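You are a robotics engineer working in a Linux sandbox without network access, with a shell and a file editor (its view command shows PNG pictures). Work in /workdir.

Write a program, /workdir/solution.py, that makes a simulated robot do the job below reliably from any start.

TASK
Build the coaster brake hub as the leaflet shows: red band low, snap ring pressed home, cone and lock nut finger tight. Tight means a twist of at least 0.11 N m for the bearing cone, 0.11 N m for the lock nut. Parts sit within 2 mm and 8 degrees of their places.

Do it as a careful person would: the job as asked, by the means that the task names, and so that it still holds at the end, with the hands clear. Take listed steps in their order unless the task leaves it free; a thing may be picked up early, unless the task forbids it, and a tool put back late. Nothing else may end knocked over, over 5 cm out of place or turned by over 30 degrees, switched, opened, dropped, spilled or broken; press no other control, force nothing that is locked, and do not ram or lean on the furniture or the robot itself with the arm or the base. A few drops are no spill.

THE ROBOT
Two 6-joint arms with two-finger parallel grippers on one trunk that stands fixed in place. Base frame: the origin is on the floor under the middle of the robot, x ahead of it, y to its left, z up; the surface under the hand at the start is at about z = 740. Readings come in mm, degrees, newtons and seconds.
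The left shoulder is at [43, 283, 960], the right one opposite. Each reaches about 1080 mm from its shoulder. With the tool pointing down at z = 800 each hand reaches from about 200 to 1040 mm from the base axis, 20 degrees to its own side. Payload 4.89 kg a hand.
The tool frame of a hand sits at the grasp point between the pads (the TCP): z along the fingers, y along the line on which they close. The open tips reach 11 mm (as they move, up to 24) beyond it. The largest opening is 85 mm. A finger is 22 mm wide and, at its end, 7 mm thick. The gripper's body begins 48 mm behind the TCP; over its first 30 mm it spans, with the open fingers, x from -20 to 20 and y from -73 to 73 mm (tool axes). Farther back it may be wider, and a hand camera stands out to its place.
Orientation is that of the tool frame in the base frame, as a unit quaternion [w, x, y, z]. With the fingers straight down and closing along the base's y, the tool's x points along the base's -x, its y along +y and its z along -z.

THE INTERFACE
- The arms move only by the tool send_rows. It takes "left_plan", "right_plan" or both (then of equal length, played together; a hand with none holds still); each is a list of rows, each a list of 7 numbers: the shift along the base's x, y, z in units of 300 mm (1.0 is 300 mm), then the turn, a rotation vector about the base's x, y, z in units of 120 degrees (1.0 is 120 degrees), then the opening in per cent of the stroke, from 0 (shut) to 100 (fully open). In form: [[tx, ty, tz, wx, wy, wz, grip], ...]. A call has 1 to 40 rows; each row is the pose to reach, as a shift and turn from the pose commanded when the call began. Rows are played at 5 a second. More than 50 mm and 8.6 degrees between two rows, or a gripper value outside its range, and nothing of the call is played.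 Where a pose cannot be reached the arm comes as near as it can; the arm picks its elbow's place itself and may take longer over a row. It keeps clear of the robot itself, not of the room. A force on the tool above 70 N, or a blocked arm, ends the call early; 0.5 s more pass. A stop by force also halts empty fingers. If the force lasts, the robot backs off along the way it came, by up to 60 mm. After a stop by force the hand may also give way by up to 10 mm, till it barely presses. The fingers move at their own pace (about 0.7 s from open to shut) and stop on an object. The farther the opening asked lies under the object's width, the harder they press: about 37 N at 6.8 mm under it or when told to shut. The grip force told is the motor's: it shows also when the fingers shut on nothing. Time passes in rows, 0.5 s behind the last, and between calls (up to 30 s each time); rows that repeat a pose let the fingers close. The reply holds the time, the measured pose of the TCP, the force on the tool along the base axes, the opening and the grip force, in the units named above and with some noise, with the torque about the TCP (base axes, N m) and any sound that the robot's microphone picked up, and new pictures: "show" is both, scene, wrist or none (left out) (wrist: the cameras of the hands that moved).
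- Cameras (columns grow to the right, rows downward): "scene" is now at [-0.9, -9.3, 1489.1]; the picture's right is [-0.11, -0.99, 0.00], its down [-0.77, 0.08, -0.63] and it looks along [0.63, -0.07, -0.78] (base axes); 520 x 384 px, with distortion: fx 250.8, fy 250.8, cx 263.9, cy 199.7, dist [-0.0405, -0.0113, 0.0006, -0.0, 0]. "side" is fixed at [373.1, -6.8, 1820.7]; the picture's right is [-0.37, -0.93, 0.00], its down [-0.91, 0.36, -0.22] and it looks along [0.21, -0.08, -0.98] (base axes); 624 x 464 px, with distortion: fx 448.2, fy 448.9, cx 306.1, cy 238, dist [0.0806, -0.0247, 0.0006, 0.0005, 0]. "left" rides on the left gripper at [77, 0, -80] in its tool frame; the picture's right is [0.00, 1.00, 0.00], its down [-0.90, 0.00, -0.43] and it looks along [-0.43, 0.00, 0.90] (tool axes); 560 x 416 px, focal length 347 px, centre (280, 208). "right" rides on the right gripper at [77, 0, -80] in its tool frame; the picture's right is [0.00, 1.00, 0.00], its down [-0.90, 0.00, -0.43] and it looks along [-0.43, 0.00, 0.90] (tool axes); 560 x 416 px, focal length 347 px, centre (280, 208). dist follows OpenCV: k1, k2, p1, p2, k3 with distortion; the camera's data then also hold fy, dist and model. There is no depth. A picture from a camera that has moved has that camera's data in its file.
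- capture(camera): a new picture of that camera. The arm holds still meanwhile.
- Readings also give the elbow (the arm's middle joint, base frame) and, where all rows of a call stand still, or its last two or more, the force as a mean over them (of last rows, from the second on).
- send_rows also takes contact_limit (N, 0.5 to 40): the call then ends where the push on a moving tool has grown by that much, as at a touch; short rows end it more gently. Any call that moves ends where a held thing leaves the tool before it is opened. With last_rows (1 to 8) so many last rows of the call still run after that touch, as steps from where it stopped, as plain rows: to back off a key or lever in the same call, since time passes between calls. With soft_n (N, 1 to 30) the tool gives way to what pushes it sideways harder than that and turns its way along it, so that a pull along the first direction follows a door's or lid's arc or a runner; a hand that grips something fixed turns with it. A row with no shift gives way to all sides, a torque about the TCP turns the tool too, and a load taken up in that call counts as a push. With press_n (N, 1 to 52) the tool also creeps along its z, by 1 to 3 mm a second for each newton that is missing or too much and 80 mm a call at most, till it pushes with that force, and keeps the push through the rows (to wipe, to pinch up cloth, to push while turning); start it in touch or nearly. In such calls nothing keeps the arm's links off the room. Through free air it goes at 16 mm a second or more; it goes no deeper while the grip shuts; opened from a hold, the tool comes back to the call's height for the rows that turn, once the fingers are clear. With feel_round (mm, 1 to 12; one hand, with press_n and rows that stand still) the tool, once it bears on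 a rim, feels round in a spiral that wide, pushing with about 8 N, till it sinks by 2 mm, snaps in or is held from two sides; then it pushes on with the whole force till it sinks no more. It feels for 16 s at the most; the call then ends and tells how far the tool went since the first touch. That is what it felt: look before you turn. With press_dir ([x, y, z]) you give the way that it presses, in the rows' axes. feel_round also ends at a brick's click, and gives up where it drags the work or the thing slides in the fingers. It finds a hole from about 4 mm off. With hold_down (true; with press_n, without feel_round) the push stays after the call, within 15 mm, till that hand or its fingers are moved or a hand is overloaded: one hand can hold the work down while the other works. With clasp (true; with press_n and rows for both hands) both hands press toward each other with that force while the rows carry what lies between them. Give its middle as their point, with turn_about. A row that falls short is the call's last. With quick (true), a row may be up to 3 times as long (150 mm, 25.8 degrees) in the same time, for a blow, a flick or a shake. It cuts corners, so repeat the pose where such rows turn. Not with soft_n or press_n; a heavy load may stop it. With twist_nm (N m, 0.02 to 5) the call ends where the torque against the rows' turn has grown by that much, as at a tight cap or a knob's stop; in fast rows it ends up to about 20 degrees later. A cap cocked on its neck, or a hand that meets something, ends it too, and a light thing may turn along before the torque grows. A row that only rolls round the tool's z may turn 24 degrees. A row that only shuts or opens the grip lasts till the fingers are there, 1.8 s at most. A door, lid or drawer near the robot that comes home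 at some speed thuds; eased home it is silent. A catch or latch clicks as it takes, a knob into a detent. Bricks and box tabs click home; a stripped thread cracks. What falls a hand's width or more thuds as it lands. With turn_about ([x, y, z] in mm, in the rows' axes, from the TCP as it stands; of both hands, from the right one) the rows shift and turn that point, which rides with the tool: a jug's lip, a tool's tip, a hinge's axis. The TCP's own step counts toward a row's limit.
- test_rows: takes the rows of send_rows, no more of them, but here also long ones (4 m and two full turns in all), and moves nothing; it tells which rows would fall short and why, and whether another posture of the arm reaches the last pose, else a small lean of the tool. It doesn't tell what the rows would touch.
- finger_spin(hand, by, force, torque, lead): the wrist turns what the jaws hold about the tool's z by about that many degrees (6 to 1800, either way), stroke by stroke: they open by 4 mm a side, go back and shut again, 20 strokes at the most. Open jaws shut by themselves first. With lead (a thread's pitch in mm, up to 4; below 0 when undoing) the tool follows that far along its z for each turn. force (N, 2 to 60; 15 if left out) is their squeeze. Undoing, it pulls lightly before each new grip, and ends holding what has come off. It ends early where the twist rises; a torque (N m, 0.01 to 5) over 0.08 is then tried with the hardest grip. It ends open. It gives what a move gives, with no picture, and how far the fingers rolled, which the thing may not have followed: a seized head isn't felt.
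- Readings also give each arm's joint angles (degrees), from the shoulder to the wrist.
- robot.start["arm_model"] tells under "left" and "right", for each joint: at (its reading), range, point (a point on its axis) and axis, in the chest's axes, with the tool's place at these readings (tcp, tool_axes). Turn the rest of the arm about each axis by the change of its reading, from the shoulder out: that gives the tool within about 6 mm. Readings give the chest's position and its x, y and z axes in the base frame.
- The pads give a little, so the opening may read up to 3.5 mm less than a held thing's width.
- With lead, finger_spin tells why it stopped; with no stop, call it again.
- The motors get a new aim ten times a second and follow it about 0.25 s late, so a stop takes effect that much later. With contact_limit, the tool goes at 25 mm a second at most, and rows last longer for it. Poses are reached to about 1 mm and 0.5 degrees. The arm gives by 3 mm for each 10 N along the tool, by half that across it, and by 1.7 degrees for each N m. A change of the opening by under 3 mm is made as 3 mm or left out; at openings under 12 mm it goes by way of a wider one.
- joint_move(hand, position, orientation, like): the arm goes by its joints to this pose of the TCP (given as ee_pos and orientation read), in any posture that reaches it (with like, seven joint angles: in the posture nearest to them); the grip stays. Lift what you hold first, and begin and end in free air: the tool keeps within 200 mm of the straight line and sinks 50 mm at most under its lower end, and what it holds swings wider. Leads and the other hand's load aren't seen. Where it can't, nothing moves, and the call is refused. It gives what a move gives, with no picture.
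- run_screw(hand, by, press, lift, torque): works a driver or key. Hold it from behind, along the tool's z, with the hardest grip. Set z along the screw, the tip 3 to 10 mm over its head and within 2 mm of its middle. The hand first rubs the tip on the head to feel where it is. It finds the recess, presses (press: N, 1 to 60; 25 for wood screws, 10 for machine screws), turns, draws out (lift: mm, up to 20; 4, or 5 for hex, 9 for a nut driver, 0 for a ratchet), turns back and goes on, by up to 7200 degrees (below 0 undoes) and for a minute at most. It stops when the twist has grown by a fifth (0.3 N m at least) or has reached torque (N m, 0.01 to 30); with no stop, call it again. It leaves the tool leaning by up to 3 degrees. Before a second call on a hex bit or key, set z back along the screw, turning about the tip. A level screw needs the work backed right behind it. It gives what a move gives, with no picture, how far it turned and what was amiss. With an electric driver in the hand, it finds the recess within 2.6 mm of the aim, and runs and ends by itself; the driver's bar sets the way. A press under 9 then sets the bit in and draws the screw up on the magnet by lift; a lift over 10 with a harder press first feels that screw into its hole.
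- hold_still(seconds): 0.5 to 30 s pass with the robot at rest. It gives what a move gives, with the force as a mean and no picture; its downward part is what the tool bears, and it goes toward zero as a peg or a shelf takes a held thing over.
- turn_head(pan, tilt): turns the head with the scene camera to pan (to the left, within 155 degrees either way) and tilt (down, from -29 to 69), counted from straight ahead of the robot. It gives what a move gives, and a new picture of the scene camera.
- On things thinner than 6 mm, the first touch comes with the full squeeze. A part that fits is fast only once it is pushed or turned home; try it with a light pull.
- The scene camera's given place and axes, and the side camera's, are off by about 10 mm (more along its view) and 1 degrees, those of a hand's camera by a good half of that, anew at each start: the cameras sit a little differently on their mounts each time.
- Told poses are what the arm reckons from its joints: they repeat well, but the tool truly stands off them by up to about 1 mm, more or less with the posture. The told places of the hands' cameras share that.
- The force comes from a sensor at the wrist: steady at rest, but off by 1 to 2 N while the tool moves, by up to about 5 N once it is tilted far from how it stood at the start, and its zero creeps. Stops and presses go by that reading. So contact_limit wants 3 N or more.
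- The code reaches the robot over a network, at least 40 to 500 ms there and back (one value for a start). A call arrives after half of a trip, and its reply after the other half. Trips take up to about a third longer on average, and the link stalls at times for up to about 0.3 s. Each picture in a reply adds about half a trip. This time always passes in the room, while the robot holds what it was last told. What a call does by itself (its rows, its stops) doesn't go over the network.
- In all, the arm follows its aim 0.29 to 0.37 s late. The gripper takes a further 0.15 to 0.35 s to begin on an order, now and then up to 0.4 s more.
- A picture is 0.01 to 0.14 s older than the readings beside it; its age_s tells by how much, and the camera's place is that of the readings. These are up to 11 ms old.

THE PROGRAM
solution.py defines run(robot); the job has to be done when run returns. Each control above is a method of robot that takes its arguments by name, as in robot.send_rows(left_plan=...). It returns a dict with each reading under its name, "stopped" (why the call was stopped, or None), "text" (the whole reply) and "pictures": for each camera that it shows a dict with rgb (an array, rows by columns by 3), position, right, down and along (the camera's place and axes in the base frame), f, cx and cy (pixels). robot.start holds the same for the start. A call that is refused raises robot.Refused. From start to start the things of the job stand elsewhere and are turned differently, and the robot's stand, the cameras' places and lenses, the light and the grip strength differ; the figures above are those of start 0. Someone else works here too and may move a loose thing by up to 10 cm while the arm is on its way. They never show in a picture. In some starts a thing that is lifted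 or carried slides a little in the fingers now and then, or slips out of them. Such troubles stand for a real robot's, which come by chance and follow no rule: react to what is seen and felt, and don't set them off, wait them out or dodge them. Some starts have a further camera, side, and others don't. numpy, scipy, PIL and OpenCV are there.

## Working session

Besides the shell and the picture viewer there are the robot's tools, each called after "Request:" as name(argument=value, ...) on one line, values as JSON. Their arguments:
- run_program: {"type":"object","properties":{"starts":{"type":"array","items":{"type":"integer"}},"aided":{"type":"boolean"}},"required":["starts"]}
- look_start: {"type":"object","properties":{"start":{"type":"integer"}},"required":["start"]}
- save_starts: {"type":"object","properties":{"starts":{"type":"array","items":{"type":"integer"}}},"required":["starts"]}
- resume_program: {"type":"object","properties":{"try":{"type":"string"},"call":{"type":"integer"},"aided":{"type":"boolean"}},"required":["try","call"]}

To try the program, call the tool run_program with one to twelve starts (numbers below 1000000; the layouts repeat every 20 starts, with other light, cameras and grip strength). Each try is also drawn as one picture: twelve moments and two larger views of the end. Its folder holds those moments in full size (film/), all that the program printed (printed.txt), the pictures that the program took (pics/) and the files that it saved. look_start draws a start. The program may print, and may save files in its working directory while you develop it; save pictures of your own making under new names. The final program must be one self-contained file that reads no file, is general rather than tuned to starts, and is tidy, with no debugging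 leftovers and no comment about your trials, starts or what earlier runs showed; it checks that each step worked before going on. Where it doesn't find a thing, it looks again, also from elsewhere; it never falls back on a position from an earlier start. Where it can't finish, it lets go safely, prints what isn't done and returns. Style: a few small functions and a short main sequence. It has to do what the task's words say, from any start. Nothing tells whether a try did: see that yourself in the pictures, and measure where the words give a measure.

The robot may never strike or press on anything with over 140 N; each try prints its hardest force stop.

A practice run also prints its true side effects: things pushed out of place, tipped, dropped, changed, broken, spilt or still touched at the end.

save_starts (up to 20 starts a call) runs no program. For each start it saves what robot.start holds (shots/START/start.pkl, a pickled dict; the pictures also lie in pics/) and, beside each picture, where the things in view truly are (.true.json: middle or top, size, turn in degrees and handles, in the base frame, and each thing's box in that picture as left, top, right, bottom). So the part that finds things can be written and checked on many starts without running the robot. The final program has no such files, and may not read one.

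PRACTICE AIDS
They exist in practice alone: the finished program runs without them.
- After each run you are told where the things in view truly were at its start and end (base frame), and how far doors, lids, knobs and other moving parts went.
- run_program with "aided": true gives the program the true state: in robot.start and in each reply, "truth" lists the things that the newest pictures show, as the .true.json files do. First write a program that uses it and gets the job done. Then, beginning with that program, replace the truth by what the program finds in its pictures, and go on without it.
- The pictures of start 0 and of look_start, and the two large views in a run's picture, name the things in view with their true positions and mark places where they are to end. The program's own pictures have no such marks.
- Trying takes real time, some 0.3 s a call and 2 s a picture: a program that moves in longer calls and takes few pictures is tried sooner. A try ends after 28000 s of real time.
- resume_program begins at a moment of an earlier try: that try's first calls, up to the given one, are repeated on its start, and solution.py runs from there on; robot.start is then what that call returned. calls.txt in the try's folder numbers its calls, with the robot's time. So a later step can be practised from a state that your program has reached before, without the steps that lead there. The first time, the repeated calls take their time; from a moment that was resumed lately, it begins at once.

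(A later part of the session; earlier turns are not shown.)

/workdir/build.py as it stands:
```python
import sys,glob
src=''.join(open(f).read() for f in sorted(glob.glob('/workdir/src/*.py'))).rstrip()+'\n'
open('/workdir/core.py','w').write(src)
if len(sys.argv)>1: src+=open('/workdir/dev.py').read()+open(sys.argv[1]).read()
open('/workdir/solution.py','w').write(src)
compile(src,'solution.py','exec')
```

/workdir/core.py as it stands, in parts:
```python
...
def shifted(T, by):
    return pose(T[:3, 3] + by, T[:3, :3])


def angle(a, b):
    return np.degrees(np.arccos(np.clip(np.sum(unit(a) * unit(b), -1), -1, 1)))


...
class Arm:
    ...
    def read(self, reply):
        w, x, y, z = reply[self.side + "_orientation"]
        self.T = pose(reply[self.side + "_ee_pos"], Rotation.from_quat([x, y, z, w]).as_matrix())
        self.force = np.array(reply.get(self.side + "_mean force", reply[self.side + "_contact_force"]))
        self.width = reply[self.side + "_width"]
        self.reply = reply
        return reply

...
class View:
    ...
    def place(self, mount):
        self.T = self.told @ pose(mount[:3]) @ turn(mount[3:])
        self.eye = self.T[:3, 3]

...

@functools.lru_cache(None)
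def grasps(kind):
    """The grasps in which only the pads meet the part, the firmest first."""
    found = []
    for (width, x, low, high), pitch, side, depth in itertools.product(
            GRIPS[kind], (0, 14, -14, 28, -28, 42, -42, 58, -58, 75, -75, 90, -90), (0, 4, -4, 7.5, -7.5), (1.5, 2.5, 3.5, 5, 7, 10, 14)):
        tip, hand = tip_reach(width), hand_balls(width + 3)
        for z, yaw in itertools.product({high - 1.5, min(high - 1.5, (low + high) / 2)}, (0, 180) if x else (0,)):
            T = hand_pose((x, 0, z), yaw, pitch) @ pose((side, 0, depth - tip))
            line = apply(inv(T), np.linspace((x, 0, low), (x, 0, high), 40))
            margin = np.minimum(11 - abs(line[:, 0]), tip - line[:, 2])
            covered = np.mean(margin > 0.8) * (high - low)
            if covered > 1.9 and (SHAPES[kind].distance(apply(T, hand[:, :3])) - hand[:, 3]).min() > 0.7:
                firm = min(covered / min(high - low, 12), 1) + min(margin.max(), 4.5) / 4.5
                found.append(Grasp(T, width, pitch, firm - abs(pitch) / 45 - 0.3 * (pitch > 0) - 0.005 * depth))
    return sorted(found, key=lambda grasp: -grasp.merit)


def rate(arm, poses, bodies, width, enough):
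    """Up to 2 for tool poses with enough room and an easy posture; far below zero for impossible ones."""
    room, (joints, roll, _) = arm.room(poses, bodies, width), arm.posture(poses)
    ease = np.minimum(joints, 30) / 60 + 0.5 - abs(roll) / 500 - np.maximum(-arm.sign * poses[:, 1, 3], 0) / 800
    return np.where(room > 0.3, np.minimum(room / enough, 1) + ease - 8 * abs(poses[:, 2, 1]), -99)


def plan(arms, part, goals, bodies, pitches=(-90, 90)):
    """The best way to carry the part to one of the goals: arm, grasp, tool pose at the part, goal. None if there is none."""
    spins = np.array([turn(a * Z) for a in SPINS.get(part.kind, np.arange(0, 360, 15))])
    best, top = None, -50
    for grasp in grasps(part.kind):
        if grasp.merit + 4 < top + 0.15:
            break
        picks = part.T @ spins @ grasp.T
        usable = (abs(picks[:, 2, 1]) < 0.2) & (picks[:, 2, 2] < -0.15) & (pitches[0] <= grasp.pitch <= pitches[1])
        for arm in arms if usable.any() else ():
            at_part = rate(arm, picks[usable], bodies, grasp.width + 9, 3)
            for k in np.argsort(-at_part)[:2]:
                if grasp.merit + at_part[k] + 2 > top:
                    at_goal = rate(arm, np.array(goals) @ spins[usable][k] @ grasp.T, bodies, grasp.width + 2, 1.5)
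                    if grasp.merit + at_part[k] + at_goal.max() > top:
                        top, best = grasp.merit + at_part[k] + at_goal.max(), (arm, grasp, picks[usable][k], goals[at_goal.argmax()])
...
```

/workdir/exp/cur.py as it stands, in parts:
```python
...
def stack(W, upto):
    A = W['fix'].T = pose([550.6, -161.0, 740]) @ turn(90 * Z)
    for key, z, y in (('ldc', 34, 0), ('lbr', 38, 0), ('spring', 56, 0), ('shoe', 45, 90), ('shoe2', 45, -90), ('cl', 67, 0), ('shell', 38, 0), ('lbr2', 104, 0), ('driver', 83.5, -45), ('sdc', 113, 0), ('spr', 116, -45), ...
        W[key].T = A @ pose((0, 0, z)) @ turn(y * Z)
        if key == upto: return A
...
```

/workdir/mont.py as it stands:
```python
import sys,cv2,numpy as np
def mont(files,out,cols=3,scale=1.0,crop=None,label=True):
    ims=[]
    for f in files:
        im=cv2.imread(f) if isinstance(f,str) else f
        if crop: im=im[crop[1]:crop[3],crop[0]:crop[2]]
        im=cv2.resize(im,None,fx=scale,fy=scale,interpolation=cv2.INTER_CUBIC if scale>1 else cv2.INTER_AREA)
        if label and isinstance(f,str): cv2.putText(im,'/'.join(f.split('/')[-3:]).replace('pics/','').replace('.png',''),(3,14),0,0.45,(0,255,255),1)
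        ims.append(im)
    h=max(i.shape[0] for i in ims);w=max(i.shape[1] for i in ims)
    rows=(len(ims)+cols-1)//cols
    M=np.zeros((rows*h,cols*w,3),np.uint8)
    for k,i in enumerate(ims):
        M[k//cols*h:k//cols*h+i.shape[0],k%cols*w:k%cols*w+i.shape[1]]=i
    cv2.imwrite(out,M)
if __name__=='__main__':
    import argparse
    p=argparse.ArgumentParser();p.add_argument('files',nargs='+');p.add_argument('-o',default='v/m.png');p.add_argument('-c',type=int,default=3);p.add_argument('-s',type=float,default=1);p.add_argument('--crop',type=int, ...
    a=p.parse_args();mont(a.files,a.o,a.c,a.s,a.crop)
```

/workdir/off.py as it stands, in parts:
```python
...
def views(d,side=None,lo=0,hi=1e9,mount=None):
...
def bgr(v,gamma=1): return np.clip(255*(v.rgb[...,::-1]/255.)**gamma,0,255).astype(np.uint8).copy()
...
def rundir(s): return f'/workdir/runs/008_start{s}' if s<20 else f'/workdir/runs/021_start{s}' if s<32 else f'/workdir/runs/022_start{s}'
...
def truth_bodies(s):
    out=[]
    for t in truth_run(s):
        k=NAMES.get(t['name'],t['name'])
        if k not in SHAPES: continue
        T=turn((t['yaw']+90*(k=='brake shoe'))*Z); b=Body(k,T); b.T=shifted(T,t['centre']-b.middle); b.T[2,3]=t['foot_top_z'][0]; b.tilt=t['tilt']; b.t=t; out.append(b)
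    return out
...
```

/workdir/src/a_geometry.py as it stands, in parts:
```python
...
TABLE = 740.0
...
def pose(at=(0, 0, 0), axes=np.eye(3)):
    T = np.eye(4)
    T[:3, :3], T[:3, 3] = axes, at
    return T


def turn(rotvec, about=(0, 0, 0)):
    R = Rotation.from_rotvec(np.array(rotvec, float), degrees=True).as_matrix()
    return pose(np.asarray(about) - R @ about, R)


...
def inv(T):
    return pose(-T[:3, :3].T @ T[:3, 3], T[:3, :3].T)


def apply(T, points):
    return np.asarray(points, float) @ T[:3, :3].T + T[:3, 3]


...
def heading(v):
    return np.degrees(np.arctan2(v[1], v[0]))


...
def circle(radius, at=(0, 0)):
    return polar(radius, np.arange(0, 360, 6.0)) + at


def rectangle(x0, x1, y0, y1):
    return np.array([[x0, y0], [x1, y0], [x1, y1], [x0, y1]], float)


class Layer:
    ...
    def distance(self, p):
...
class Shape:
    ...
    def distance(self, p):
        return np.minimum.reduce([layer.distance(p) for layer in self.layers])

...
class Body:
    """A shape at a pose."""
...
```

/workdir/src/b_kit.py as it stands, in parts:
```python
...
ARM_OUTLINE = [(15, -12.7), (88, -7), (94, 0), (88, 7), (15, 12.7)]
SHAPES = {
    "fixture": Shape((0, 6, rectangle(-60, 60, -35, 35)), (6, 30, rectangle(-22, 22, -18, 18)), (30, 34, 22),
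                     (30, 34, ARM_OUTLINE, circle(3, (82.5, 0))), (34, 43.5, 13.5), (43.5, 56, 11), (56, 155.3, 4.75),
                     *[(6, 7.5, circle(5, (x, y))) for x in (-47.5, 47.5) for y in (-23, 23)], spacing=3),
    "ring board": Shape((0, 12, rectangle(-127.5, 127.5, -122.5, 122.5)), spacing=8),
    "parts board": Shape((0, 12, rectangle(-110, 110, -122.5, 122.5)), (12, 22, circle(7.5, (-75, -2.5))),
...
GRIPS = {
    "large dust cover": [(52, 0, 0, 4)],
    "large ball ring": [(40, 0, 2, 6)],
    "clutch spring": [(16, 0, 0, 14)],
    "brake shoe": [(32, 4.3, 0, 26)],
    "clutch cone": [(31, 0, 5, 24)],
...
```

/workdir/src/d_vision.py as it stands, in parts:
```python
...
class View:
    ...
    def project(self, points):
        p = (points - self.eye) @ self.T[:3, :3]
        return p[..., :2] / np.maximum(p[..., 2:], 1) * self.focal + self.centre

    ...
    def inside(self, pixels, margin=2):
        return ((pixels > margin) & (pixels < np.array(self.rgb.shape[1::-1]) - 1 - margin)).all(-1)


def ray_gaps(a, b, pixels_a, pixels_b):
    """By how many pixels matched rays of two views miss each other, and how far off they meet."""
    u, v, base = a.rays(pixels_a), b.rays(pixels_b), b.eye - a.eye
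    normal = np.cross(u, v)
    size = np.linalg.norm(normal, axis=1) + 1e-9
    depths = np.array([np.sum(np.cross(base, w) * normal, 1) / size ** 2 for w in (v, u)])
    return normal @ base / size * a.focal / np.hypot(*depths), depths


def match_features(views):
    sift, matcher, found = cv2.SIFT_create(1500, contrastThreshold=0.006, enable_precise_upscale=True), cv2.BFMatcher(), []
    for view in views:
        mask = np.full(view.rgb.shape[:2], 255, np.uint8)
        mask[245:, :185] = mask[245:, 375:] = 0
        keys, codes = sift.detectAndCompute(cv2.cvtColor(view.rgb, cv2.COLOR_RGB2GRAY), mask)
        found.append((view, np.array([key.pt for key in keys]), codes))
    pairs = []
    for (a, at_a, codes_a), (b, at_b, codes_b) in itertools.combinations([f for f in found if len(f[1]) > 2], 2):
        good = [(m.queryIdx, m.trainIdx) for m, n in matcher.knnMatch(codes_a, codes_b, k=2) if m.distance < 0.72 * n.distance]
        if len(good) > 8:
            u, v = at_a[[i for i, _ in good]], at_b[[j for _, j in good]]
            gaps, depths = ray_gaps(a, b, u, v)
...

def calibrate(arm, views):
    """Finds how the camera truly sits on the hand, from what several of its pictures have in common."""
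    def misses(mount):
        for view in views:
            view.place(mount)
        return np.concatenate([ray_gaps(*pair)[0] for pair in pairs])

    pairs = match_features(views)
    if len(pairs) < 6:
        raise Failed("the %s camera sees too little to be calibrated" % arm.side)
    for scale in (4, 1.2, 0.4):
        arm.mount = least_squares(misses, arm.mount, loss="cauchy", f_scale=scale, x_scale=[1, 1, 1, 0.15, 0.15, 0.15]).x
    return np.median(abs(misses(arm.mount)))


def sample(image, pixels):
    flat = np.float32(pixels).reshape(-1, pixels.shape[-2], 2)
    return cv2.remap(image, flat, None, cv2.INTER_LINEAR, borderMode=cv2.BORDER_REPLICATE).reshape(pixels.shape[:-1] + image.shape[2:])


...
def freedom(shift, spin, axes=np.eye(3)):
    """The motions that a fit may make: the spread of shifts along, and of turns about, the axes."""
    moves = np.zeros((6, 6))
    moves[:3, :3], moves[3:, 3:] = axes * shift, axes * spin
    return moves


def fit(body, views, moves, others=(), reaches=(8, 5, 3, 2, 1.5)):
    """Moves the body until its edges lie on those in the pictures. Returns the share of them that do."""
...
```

View /workdir/v/m.png

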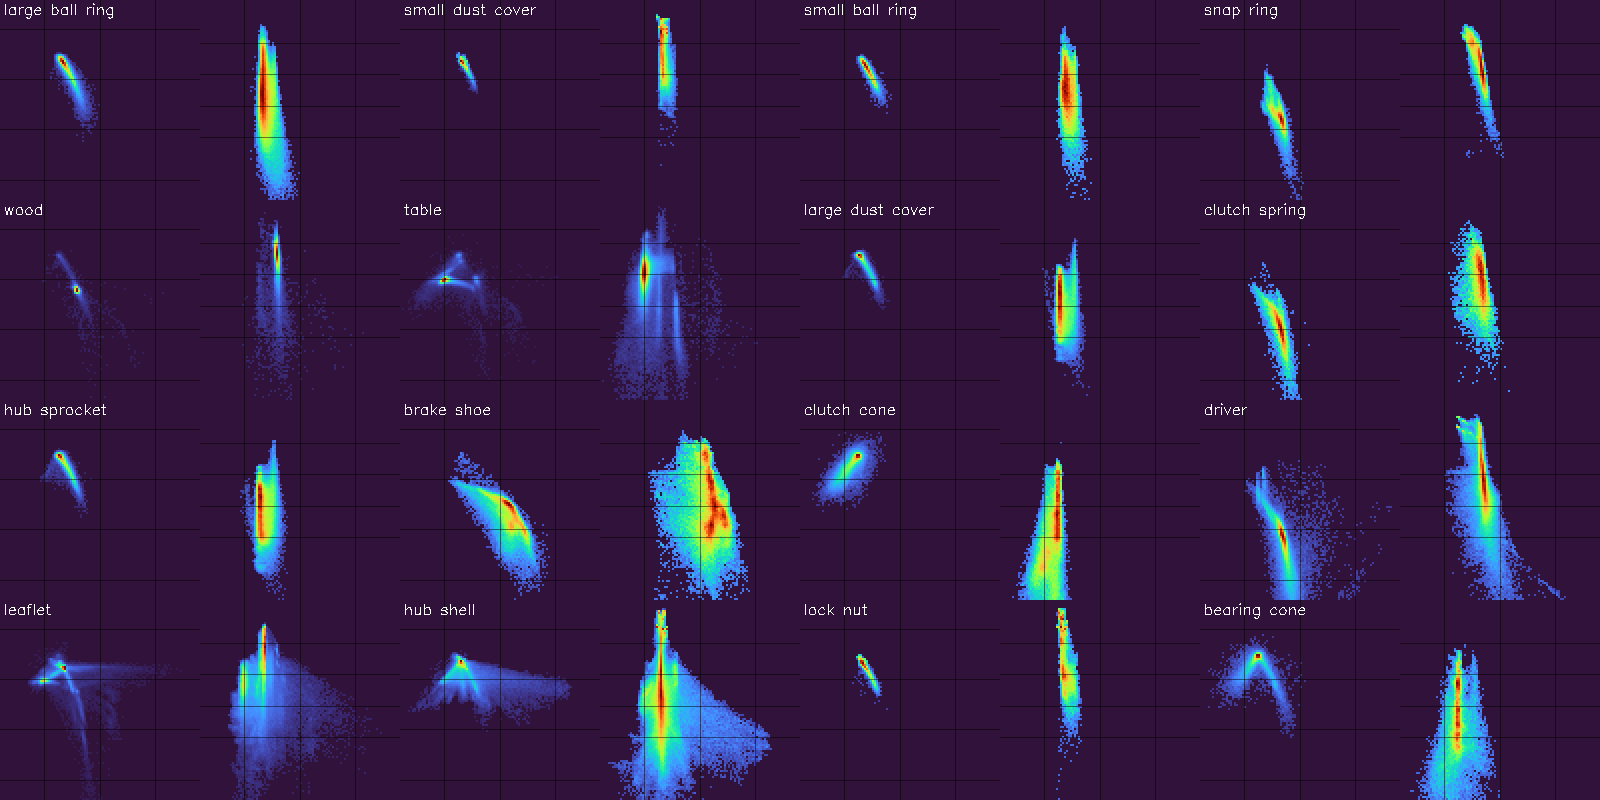

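```bash
cd /workdir && python3 - <<'E'
import re
s=open('src/a_geometry.py').read()
s=s.rstrip()+'''

    def paint(self, mask, project, above=-1e9):
        """Fills in the body's silhouette, leaving out the layers that end below the given height of its own."""
        for layer in self.shape.layers:
            if layer.z1 > above:
                faces = [[np.int32(np.clip(project(apply(self.T, np.c_[loop, np.full(len(loop), z)])), -3e3, 3e3) * 16)
                          for loop in layer.loops] for z in (layer.z0, layer.z1)]
                for face in faces:
                    cv2.fillPoly(mask, face, 1, shift=4)
                for a, b in zip(*faces):
                    for quad in np.stack([a, np.roll(a, 1, 0), np.roll(b, 1, 0), b], 1):
                        cv2.fillConvexPoly(mask, quad, 1, shift=4)
        return mask
'''
open('src/a_geometry.py','w').write(s)
s=open('src/b_kit.py').read()
s=s.rstrip()+'''

METALS = {"brake shoe": "copper", "clutch spring": "brass", "driver": "brass", "snap ring": "brass"}
# Per material: middles and spreads of log(red / green), log(blue / green) and log(green), all against the table's paint.
COLOURS = {
    "table": [((0, 0, 0), (0.035, 0.03, 0.35)), ((-0.04, -0.02, -0.7), (0.05, 0.05, 0.35)), ((0.13, -0.02, 0.1), (0.1, 0.03, 0.25))],
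    "wood": [((0.29, -0.1, 0.3), (0.035, 0.035, 0.3)), ((0.33, -0.18, -0.25), (0.04, 0.06, 0.3))],
    "steel": [((0.16, 0.19, -0.2), (0.05, 0.07, 0.8)), ((0.06, 0.1, -1.7), (0.12, 0.14, 0.45)), ((0.65, 0.08, -0.4), (0.25, 0.08, 0.5))],
    "brass": [((0.35, -0.58, -0.1), (0.07, 0.22, 0.6))],
    "copper": [((0.6, -0.37, -0.5), (0.11, 0.17, 0.55))],
}
# The parts that have a seat on a board, and where that is in the board's frame.
SEATS = {
    "ring board": [("hub sprocket", (87.5, 12.5, 24)), ("large dust cover", (87.5, -82.5, 22)), ("small dust cover", (-87.5, 7.5, 22)),
                   ("large ball ring", (-2.5, -82.5, 22)), ("large ball ring", (2.5, 87.5, 22)), ("small ball ring", (-2.5, 7.5, 22)),
                   ("snap ring", (-87.5, -82.5, 22))],
    "parts board": [("lock nut", (65, -87.5, 18))],
}
'''
open('src/b_kit.py','w').write(s)
s=open('src/d_vision.py').read()
s=s.replace('''        return ((pixels > margin) & (pixels < np.array(self.rgb.shape[1::-1]) - 1 - margin)).all(-1)
''','''        return ((pixels > margin) & (pixels < np.array(self.rgb.shape[1::-1]) - 1 - margin)).all(-1)

    def tints(self):
        red, green, blue = np.moveaxis(np.log(self.smooth + 4), -1, 0)
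        return np.stack([red - green, blue - green, green], -1)

    @functools.cached_property
    def materials(self):
        """Per material, how likely each pixel shows it."""
        tints = self.tints() - self.arm.table_tint
        odds = {name: sum((1 + np.sum(((tints - np.float32(mid)) / np.float32(spread)) ** 2, -1) / 6) ** -4.5 / np.float32(np.prod(spread))
                          for mid, spread in modes) for name, modes in COLOURS.items()}
        total = sum(odds.values())
        return {name: value / total for name, value in odds.items()}

    def open_to_view(self, bodies):
        """1 for the pixels that show neither the fingers nor one of the bodies; flat tops count as ground."""
        mask = np.zeros(self.rgb.shape[:2], np.uint8)
        for body in (*self.fingers, *bodies):
            depth = (body.middle - self.eye) @ self.T[:3, 2]
            if depth > 20 and self.inside(self.project(body.middle), -1.5 * self.focal * body.shape.radius / depth):
                body.paint(mask, self.project, 12 if body.kind in GROUND else -1e9)
        return np.float32(1 - cv2.dilate(mask, np.ones((3, 3))))
''')
s=s.replace('''def calibrate(arm, views):''','''def table_tint(views):
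    """The commonest greenish tint in the pictures."""
    tints = np.concatenate([view.tints()[:240:4, ::4].reshape(-1, 3) for view in views])
    tints = tints[(tints[:, :2] < -0.02).all(1)]
    middle = np.median(tints, 0)
    for reach in (0.1, 0.06, 0.04):
        middle = np.median(tints[np.linalg.norm((tints - middle)[:, :2], axis=1) < reach], 0)
    return middle


def calibrate(arm, views):''')
open('src/d_vision.py','w').write(s)
s=open('src/b_kit.py').read()
s=s.replace('METALS = ','GROUND = ("ring board", "parts board", "fixture")\nMETALS = ')
open('src/b_kit.py','w').write(s)
E
cat > src/e_find.py <<'E'


# ---------------------------------------------------------------- finding things

CELL = 3.0
GRID = np.stack(np.meshgrid(np.arange(240, 1080, CELL), np.arange(-660, 660, CELL), [TABLE]), -1)[:, :, 0]


def ground(points, bodies):
    """The points, moved to the height of the table, board or base plate under them."""
    height = np.full(points.shape[:-1], TABLE)
    for body in bodies:
        if body.kind in GROUND:
            top = body.shape.layers[0]
            height[top.distance(apply(inv(body.T), points) * [1, 1, 0] + Z) < 0] = TABLE + top.z1
    return np.concatenate([points[..., :2], height[..., None]], -1)


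def mosaic(views, material, points, known=()):
    """How much the views agree that they show the material at the points."""
    total, count = 0, 0.3
    for view in views:
        pixels, free = view.project(points), view.open_to_view(known)
        weight = view.inside(pixels) * (np.linalg.norm(points - view.eye, axis=-1) < 580)
        total, count = total + weight * sample(view.materials[material] * free, pixels), count + weight * sample(free, pixels)
    return np.float32(total / count)


def contrast_kernel(mask, band):
    """Weights that take the mean inside the mask, less the mean of a band around it."""
    rim = cv2.dilate(mask, cv2.getStructuringElement(cv2.MORPH_ELLIPSE, (2 * band + 1,) * 2)) - mask
    return np.float32(mask / max(mask.sum(), 1) - rim / max(rim.sum(), 1))


def match_flat(layers, yaws):
    """The best poses on the table for flat outlines, each given with a mosaic that it should stand out in."""
    found = []
    for yaw in yaws:
        score = 0
        for image, outlines, band in layers:
            half = int(max(abs(outline).max() for outline in outlines) * 1.42 / CELL) + band + 1
            mask = np.zeros((2 * half + 1,) * 2, np.uint8)
            for outline in outlines:
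                cv2.fillPoly(mask, [np.int32((outline @ turn(yaw * Z)[:2, :2].T / CELL + half) * 16)], 1, shift=4)
            score = score + cv2.filter2D(image, -1, contrast_kernel(mask, band), borderType=cv2.BORDER_CONSTANT)
        found.append((score.max(), pose(GRID.reshape(-1, 3)[score.argmax()]) @ turn(yaw * Z)))
    return max(found, key=lambda item: item[0])


def find_furniture(views):
    """The two boards, the fixture and the leaflet."""
    flat, yaws, found = freedom([3, 3, 0], [0, 0, 3]), range(0, 360, 4), []
    wood, steel = mosaic(views, "wood", GRID + 12 * Z), mosaic(views, "steel", GRID + 25 * Z)
    for kind, seats in SEATS.items():
        outlines = [SHAPES[part].layers[-1].loops[0] + at[:2] for part, at in seats if part not in METALS]
        board = Body(kind, match_flat([(wood, SHAPES[kind].layers[0].loops, 4), (steel / 2, outlines, 2)], yaws)[1])
        fit(board, views, flat)
        wood[board.distance(GRID + 6 * Z) < 0] = 0
        found.append(board)
    steel = mosaic(views, "steel", GRID + 33 * Z) * (ground(GRID, found)[..., 2] == TABLE)
    found.append(Body("fixture", match_flat([(steel, [circle(20), np.array(ARM_OUTLINE)], 3)], yaws)[1]))
    fit(found[-1], views, flat)
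    paper = mosaic(views, "steel", GRID + 3 * Z, found)
    front = match_flat([(paper, [rectangle(0, 60, -210, 210)], 5), (-paper, [rectangle(-20, 0, -210, 210)], 1)], range(-40, 41, 2))[1]
    found.append(Body("leaflet", front @ turn(90 * X)))
    return found
E
python3 build.py; cat >> off.py <<'E'
def survey(s):
    V=views(rundir(s))
    for side in ('left','right'):
        VV=[v for v in V if v.arm.side==side]; VV[0].arm.table_tint=table_tint(VV)
    return V
def showmat(v):
    M=v.materials; col={'table':(60,120,60),'wood':(120,180,200),'steel':(255,120,120),'brass':(0,255,255),'copper':(0,0,255)}
    return np.uint8(sum(M[k][...,None]*np.array(c) for k,c in col.items()))
E
cat > t8.py <<'E'
from off import *
import sys
V=survey(26)
t=time.time(); V[12].materials; print(time.time()-t)
ims=[]
for v in (V[12],V[17],V[3]):
    ims+= [bgr(v), np.uint8(showmat(v)*(0.4+0.6*v.open_to_view([])[...,None]))]
mont(ims,'v/m.png',2)
t=time.time(); F=find_furniture(V); print(time.time()-t)
for b in F: print(b.kind,b.T[:3,3],heading(b.T[:3,0]))
for b in truth_bodies(26):
    if b.kind not in GRIPS: print(b.t)
E
python3 t8.py
```

```text
0.06272649765014648
5.3877153396606445
ring board [621.26 332.02 740.  ] -119.17724797628073
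parts board [ 679.41 -213.86  740.  ] -90.29102442352696
fixture [650.74  39.74 740.  ] 90.08032784038194
leaflet [ 240. -180.  740.] 0.0
{'name': 'ring board', 'centre': [621.0, 332.0, 753.0], 'size': [255.0, 245.0, 27.0], 'yaw': -119.0, 'tilt': 0, 'foot_top_z': [740.0, 767.0]}
{'name': 'hub parts board', 'centre': [679.0, -213.0, 754.0], 'size': [220.0, 245.0, 28.0], 'yaw': -90.0, 'tilt': 0, 'foot_top_z': [740.0, 768.0]}
{'name': 'leaflet', 'centre': [1000.0, 140.0, 873.0], 'size': [420.0, 193.0, 265.0], 'yaw': -87.0, 'tilt': 0, 'foot_top_z': [740.0, 1005.0]}
```

View /workdir/v/m.png

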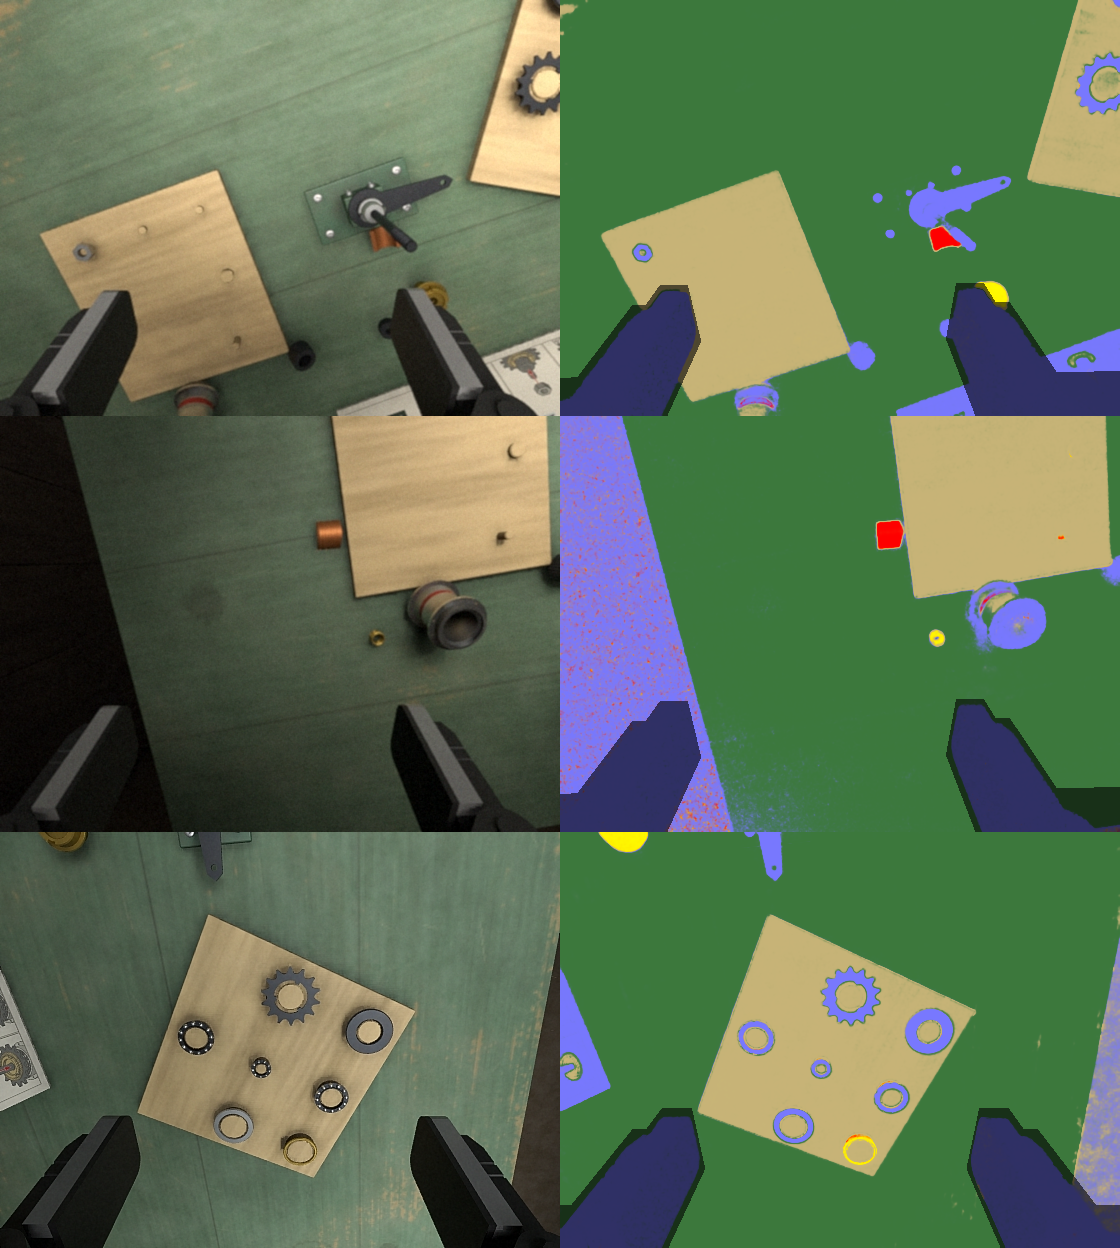

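```bash
cd /workdir && python3 - <<'E'
s=open('src/e_find.py').read()
s=s.replace('''paper = mosaic(views, "steel", GRID + 3 * Z, found)''','''paper = mosaic(views, "steel", GRID + 3 * Z, found) * (GRID[..., 0] > found[-1].T[0, 3] + 50)''')
s+='''

@functools.lru_cache(None)
def rests(kind):
    """The ways in which a part may stand, lean or lie, with its middle over the origin; each with whether it needs a prop."""
    shape, found = SHAPES[kind], []
    tilts = [(0, False), (20, True)] + [(tilt, False) for tilt in LYING.get(kind, ())]
    for tilt, propped in tilts:
        spins = {"brake shoe": range(0, 360, 45 if tilt else 15), "lock nut": (0, 20, 40), "hub sprocket": (0, 9, 17)}.get(kind, [0])
        for yaw, spin in itertools.product(range(0, 360, 45 if propped else 20) if tilt % 180 else [0], spins):
            T = turn(yaw * Z) @ turn(tilt * Y) @ turn(spin * Z)
            found.append((shifted(T, -apply(T, shape.middle) * [1, 1, 0] - apply(T, shape.points)[:, 2].min() * Z), propped))
    return found


class Patch:
    """The part of a view around a point, at about a millimetre to the pixel, as evidence for a material."""

    def __init__(self, view, centre, radius, material, known):
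        self.view, self.size = view, 2 * int(radius) + 1
        depth = (centre - view.eye) @ view.T[:3, 2]
        self.scale = depth / view.focal
        self.corner = view.project(centre) - int(radius) / self.scale
        free = view.open_to_view(known)
        warp = np.c_[np.eye(2), -self.corner] * self.scale
        self.free, self.evidence = (cv2.warpAffine(cv2.GaussianBlur(image, (0, 0), 0.3 / self.scale), warp, (self.size,) * 2)
                                    for image in (free, free * view.materials[material]))

    def project(self, points):
        return (self.view.project(points) - self.corner) * self.scale

    def rate(self, body, shifts):
        """For shifts of the body: how well its silhouette stands out, and how much of it can be seen."""
        mask = body.paint(np.zeros((self.size,) * 2, np.uint8), self.project)
        left, top, width, height = cv2.boundingRect(mask)
        mask = np.pad(mask[top:top + height, left:left + width], 4)
        at = self.project(body.middle + shifts) - self.project(body.middle) + [left - 4, top - 4]
        return [sample(cv2.filter2D(image, -1, kernel, anchor=(0, 0), borderType=cv2.BORDER_CONSTANT), at)
                for image, kernel in ((self.evidence, contrast_kernel(mask, 4)), (self.free, np.float32(mask / max(mask.sum(), 1))))]


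def patches(views, kind, centre, reach, known):
    """The nearest views that show the place."""
    views = [view for view in views if view.inside(view.project(centre), -10) and np.linalg.norm(centre - view.eye) < 580]
    views = sorted(views, key=lambda view: np.linalg.norm(centre - view.eye))[:7]
    return [Patch(view, centre, 1.3 * (SHAPES[kind].radius + reach) + 8, METALS.get(kind, "steel"), known) for view in views]


def standing_out(body, patches, shifts=np.zeros((1, 3))):
    contrast, seen = np.sum([patch.rate(body, shifts) for patch in patches], 0)
    return contrast / np.maximum(seen, 0.5 + 0.2 * len(patches))


def settle_pose(body, views, near, known, propped):
    """Fits a part that rests flat or, if propped, leans. Returns how well edges and silhouette agree."""
    flat = body.T[2, 2] ** 2 > 0.999
    lean = [6, 6, 8] if propped else [0, 0, 8]
    axes = np.eye(3)
    moves = freedom([3, 3, 3 * propped], lean)
    if body.kind == "brake shoe" and not flat:
        moves[2, 2], moves[3:, 3] = 2, 15 * body.T[:3, 2]
    share = fit(body, views, moves, known, (5, 3, 2, 1.5))
    return share, standing_out(body, near)[0]


def recognise(kind, views, centre, known, reach=14, before=None):
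    """The best pose for a part near a place: (merit, body)."""
    near = patches(views, kind, centre, reach, known)
    if not near:
        return 0, None
    views, steps = [patch.view for patch in near], np.arange(-reach, reach + 0.1, 1.0)
    places = ground(centre + np.array([(x, y, 0) for x in steps for y in steps]), known)
    base, guesses = ground(centre, known), []
    for T, propped in rests(kind):
        body = Body(kind, shifted(T, base))
        scores = standing_out(body, near, places - base)
        guesses.append((scores.max(), propped, shifted(T, places[scores.argmax()])))
    guesses.sort(key=lambda guess: -guess[0])
    chosen = []
    for score, propped, T in guesses:
        if score > guesses[0][0] - 0.15 and len(chosen) < 5 and all(np.linalg.norm(T[:3, :3] - U[:3, :3]) > 0.7 or p != propped for p, U in chosen):
            chosen.append((propped, T))
    found = []
    for propped, T in chosen + [(False, before)] * (before is not None):
        body = Body(kind, T)
        share, contrast = settle_pose(body, views, near, known, propped)
        body.notes = (share, contrast, propped)
        found.append((share + contrast - 0.06 * propped, body))
    return sorted(found, key=lambda item: -item[0])


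def search(kind, views, known):
    """Looks for a part all over the table."""
    shape = SHAPES[kind]
    points = ground(GRID, known) + min(shape.middle[2], 15) * Z
    image = mosaic(views, METALS.get(kind, "steel"), points, known)
    size = min(shape.radius, 25) / CELL
    peaks = cv2.GaussianBlur(image, (0, 0), 0.5 * size) - cv2.GaussianBlur(image, (0, 0), 1.3 * size)
    found, top = [], peaks.max()
    while peaks.max() > 0.5 * top and len(found) < 4:
        centre = points.reshape(-1, 3)[peaks.argmax()]
        peaks[np.linalg.norm(points - centre, axis=-1) < shape.radius + 15] = 0
        found.append(recognise(kind, views, centre, known, 8 + int(0.25 * shape.radius)))
    return sorted(found, key=lambda item: -item[0][0])
'''
open('src/e_find.py','w').write(s)
s=open('src/b_kit.py').read()
s=s.replace('GROUND = (','LYING = {"clutch spring": [90], "brake shoe": [90], "clutch cone": [90, 180], "hub shell": [90, 180], "driver": [65, 180],\n         "bearing cone": [90], "lock nut": [90]}\nGROUND = (')
open('src/b_kit.py','w').write(s)
E
python3 build.py; cat > t9.py <<'E'
from off import *
import sys
LOOSE=['hub shell','driver','clutch cone','brake shoe','brake shoe','bearing cone','clutch spring']
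for s in map(int,sys.argv[1:]):
    V=survey(s); TB=truth_bodies(s); t=time.time()
    K=find_furniture(V)
    def err(b):
        c=[x for x in TB if x.kind==b.kind]
        if not c: return 'no truth'
        x=min(c,key=lambda x:np.linalg.norm(x.t['centre']-b.middle)); return '%s tilt %d/%d'%(b.middle-x.t['centre'],angle(b.T[:3,2],Z),x.tilt)
    print('==',s,'%.0fs'%(time.time()-t),*['%s %s %.0f'%(b.kind[:5],b.T[:2,3].round(),heading(b.T[:3,0])) for b in K],[(b.t['centre'][:2],b.t['yaw']) for b in TB if b.kind=='leaflet'])
    for b in K[:2]:
        for k,at in SEATS[b.kind]:
            K.append(Body(k,b.T@pose(at)))
    print('   seats',np.array([min(np.linalg.norm((x.t['centre']-b.middle)[:2]) for x in TB if x.kind==b.kind) for b in K[4:]]).round(1))
    for k in LOOSE:
        t=time.time(); F=search(k,V,K); m,b=F[0][0]; K.append(b)
        print('  %-14s %.0fs %.2f %s %s | next %s | others %s'%(k,time.time()-t,m,np.array(b.notes),err(b),['%.2f/%d'%(m,angle(b.T[:3,2],Z)) for m,b in F[0][1:3]],['%.2f'%f[0][0] for f in F[1:]]),flush=True)
    pickle.dump([(b.kind,b.T) for b in K],open(f'/tmp/world{s}.pkl','wb'))
E
export OMP_NUM_THREADS=1 OPENBLAS_NUM_THREADS=1; (python3 t9.py 20 21 > /tmp/a.txt 2>&1 & python3 t9.py 24 26 > /tmp/b.txt 2>&1; wait); cat /tmp/a.txt /tmp/b.txt
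```

```text
== 20 5s ring  [582. 150.] -88 parts [ 573. -438.] -83 fixtu [ 551. -160.] 90 leafl [ 816. -117.] -2 [([912.0, -121.0], -91.0)]
   seats [0.2 0.4 0.2 0.5 0.4 0.3 0.3 1. ]
  hub shell      8s 1.29 [0.63 0.67 0.  ] [-0.13 -1.43  0.  ] tilt 0/0 | next ['1.24/179', '0.88/16'] | others ['0.74', '0.37', '0.21']
  driver         2s 1.46 [0.72 0.8  1.  ] [ 0.41 -1.22  0.38] tilt 2/0 | next ['1.44/0', '1.40/0'] | others []
  clutch cone    3s 1.11 [0.36 0.75 0.  ] [ 1.98 -1.34  3.25] tilt 89/0 | next ['1.11/89', '1.06/89'] | others ['0.72', '0.71', '0.47']
  brake shoe     7s 1.52 [0.82 0.7  0.  ] [ 1.19 -1.36  0.  ] tilt 0/0 | next ['1.52/0', '0.93/19'] | others ['1.48']
  brake shoe     3s 1.48 [0.84 0.64 0.  ] [ 0.9  -0.95  0.  ] tilt 0/0 | next ['1.48/0', '0.96/13'] | others []
  bearing cone   2s 1.61 [0.83 0.77 0.  ] [-0.05 -0.49  0.5 ] tilt 0/0 | next ['1.56/1', '1.55/1'] | others ['0.75', '0.58']
  clutch spring  1s 1.30 [0.74 0.56 0.  ] [ 0.62 -0.41  0.  ] tilt 0/0 | next ['1.09/89', '1.09/89'] | others []
== 21 6s ring  [602. 255.] -74 parts [ 748. -259.] -88 fixtu [649. -60.] 90 leafl [915. -84.] 4 [([1011.0, -77.0], -86.0)]
   seats [0.5 0.5 0.4 0.8 0.9 0.6 0.6 1.4]
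  hub shell      7s 1.24 [0.54 0.7  0.  ] [-0.53  0.81  0.  ] tilt 0/0 | next ['1.23/179', '0.84/18'] | others ['0.64', '0.48', '0.44']
  driver         1s 1.27 [0.46 0.81 0.  ] [ 0.1   0.06 -0.18] tilt 65/66 | next [] | others []
  clutch cone    4s 1.25 [0.67 0.64 1.  ] [-0.53  0.28 -0.24] tilt 0/0 | next ['1.25/1', '0.92/89'] | others ['0.71', '0.68', '0.67']
  brake shoe     7s 1.50 [0.78 0.72 0.  ] [-0.27  0.49  0.  ] tilt 0/0 | next ['1.48/0', '1.00/15'] | others ['1.39']
  brake shoe     3s 1.39 [0.7  0.68 0.  ] [0.23 0.66 0.  ] tilt 0/0 | next ['1.36/0', '1.35/0'] | others []
  bearing cone   2s 1.45 [0.75 0.7  0.  ] [-0.64  0.58  0.5 ] tilt 0/0 | next ['1.38/7', '1.38/6'] | others ['0.65', '0.46']
  clutch spring  1s 1.23 [0.63 0.6  0.  ] [-0.08  0.19  0.  ] tilt 0/0 | next ['1.10/89', '1.10/89'] | others []
== 24 5s ring  [638. 288.] -64 parts [ 591. -213.] -89 fixtu [551. -10.] 90 leafl [834.  75.] 2 [([929.0, 78.0], -88.0)]
   seats [1.1 1.3 1.5 1.  0.9 0.6 1.4 0.8]
  hub shell      5s 0.60 [0.08 0.52 0.  ] [-428.67 -475.63   -7.08] tilt 89/4 | next ['0.55/89', '0.53/21'] | others ['0.35', '0.34', '0.29']
  driver         2s 1.18 [0.54 0.64 0.  ] [ 0.79 -0.05  0.  ] tilt 0/0 | next ['1.17/3', '1.06/13'] | others []
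  clutch cone    3s 1.36 [0.62 0.74 0.  ] [ 0.68 -0.22  0.25] tilt 89/90 | next ['1.19/89', '1.11/89'] | others ['0.70', '0.54', '0.49']
  brake shoe     7s 1.38 [0.71 0.68 0.  ] [1.13 0.36 0.  ] tilt 0/0 | next ['1.37/0', '0.97/0'] | others ['1.30']
  brake shoe     3s 1.30 [0.77 0.54 0.  ] [ 1.05 -0.72  0.  ] tilt 0/0 | next ['0.89/13', '0.87/17'] | others []
  bearing cone   1s 1.38 [0.67 0.71 0.  ] [1.03 0.02 0.5 ] tilt 0/0 | next ['1.31/9', '1.31/8'] | others ['0.61', '0.53', '0.50']
  clutch spring  1s 1.09 [0.55 0.54 0.  ] [ 0.49  0.3  -0.52] tilt 89/90 | next ['1.08/89', '1.07/89'] | others []
== 26 6s ring  [621. 332.] -119 parts [ 679. -214.] -90 fixtu [651.  40.] 90 leafl [906. 132.] 4 [([1000.0, 140.0], -87.0)]
   seats [0.7 0.6 0.5 0.6 0.5 0.5 0.4 0.6]
  hub shell      9s 0.99 [0.53 0.52 1.  ] [ 1.51 -0.5  -1.54] tilt 16/16 | next ['0.99/16', '0.99/16'] | others ['0.43', '0.31', '0.23']
  driver         2s 1.44 [0.61 0.83 0.  ] [ 0.65 -0.51  0.  ] tilt 0/0 | next ['1.36/8', '1.26/13'] | others []
  clutch cone    3s 1.44 [0.75 0.75 1.  ] [ 0.73 -0.5  -0.9 ] tilt 22/21 | next ['1.07/89', '1.06/89'] | others ['0.75', '0.69', '0.37']
  brake shoe     7s 1.55 [0.74 0.81 0.  ] [ 1.08  0.19 -0.66] tilt 90/90 | next ['1.55/89', '1.27/90'] | others ['1.49']
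  brake shoe     4s 1.49 [0.7  0.79 0.  ] [ 1.8   0.14 -1.93] tilt 90/90 | next ['1.48/89', '1.10/89'] | others []
  bearing cone   3s 1.53 [0.8  0.73 0.  ] [ 0.89 -0.17  0.5 ] tilt 0/0 | next ['1.46/2', '1.46/2'] | others ['0.72', '0.65', '0.62']
  clutch spring  1s 1.15 [0.53 0.62 0.  ] [ 1.17 -0.77  0.  ] tilt 0/0 | next ['1.00/89', '1.00/89'] | others []
```

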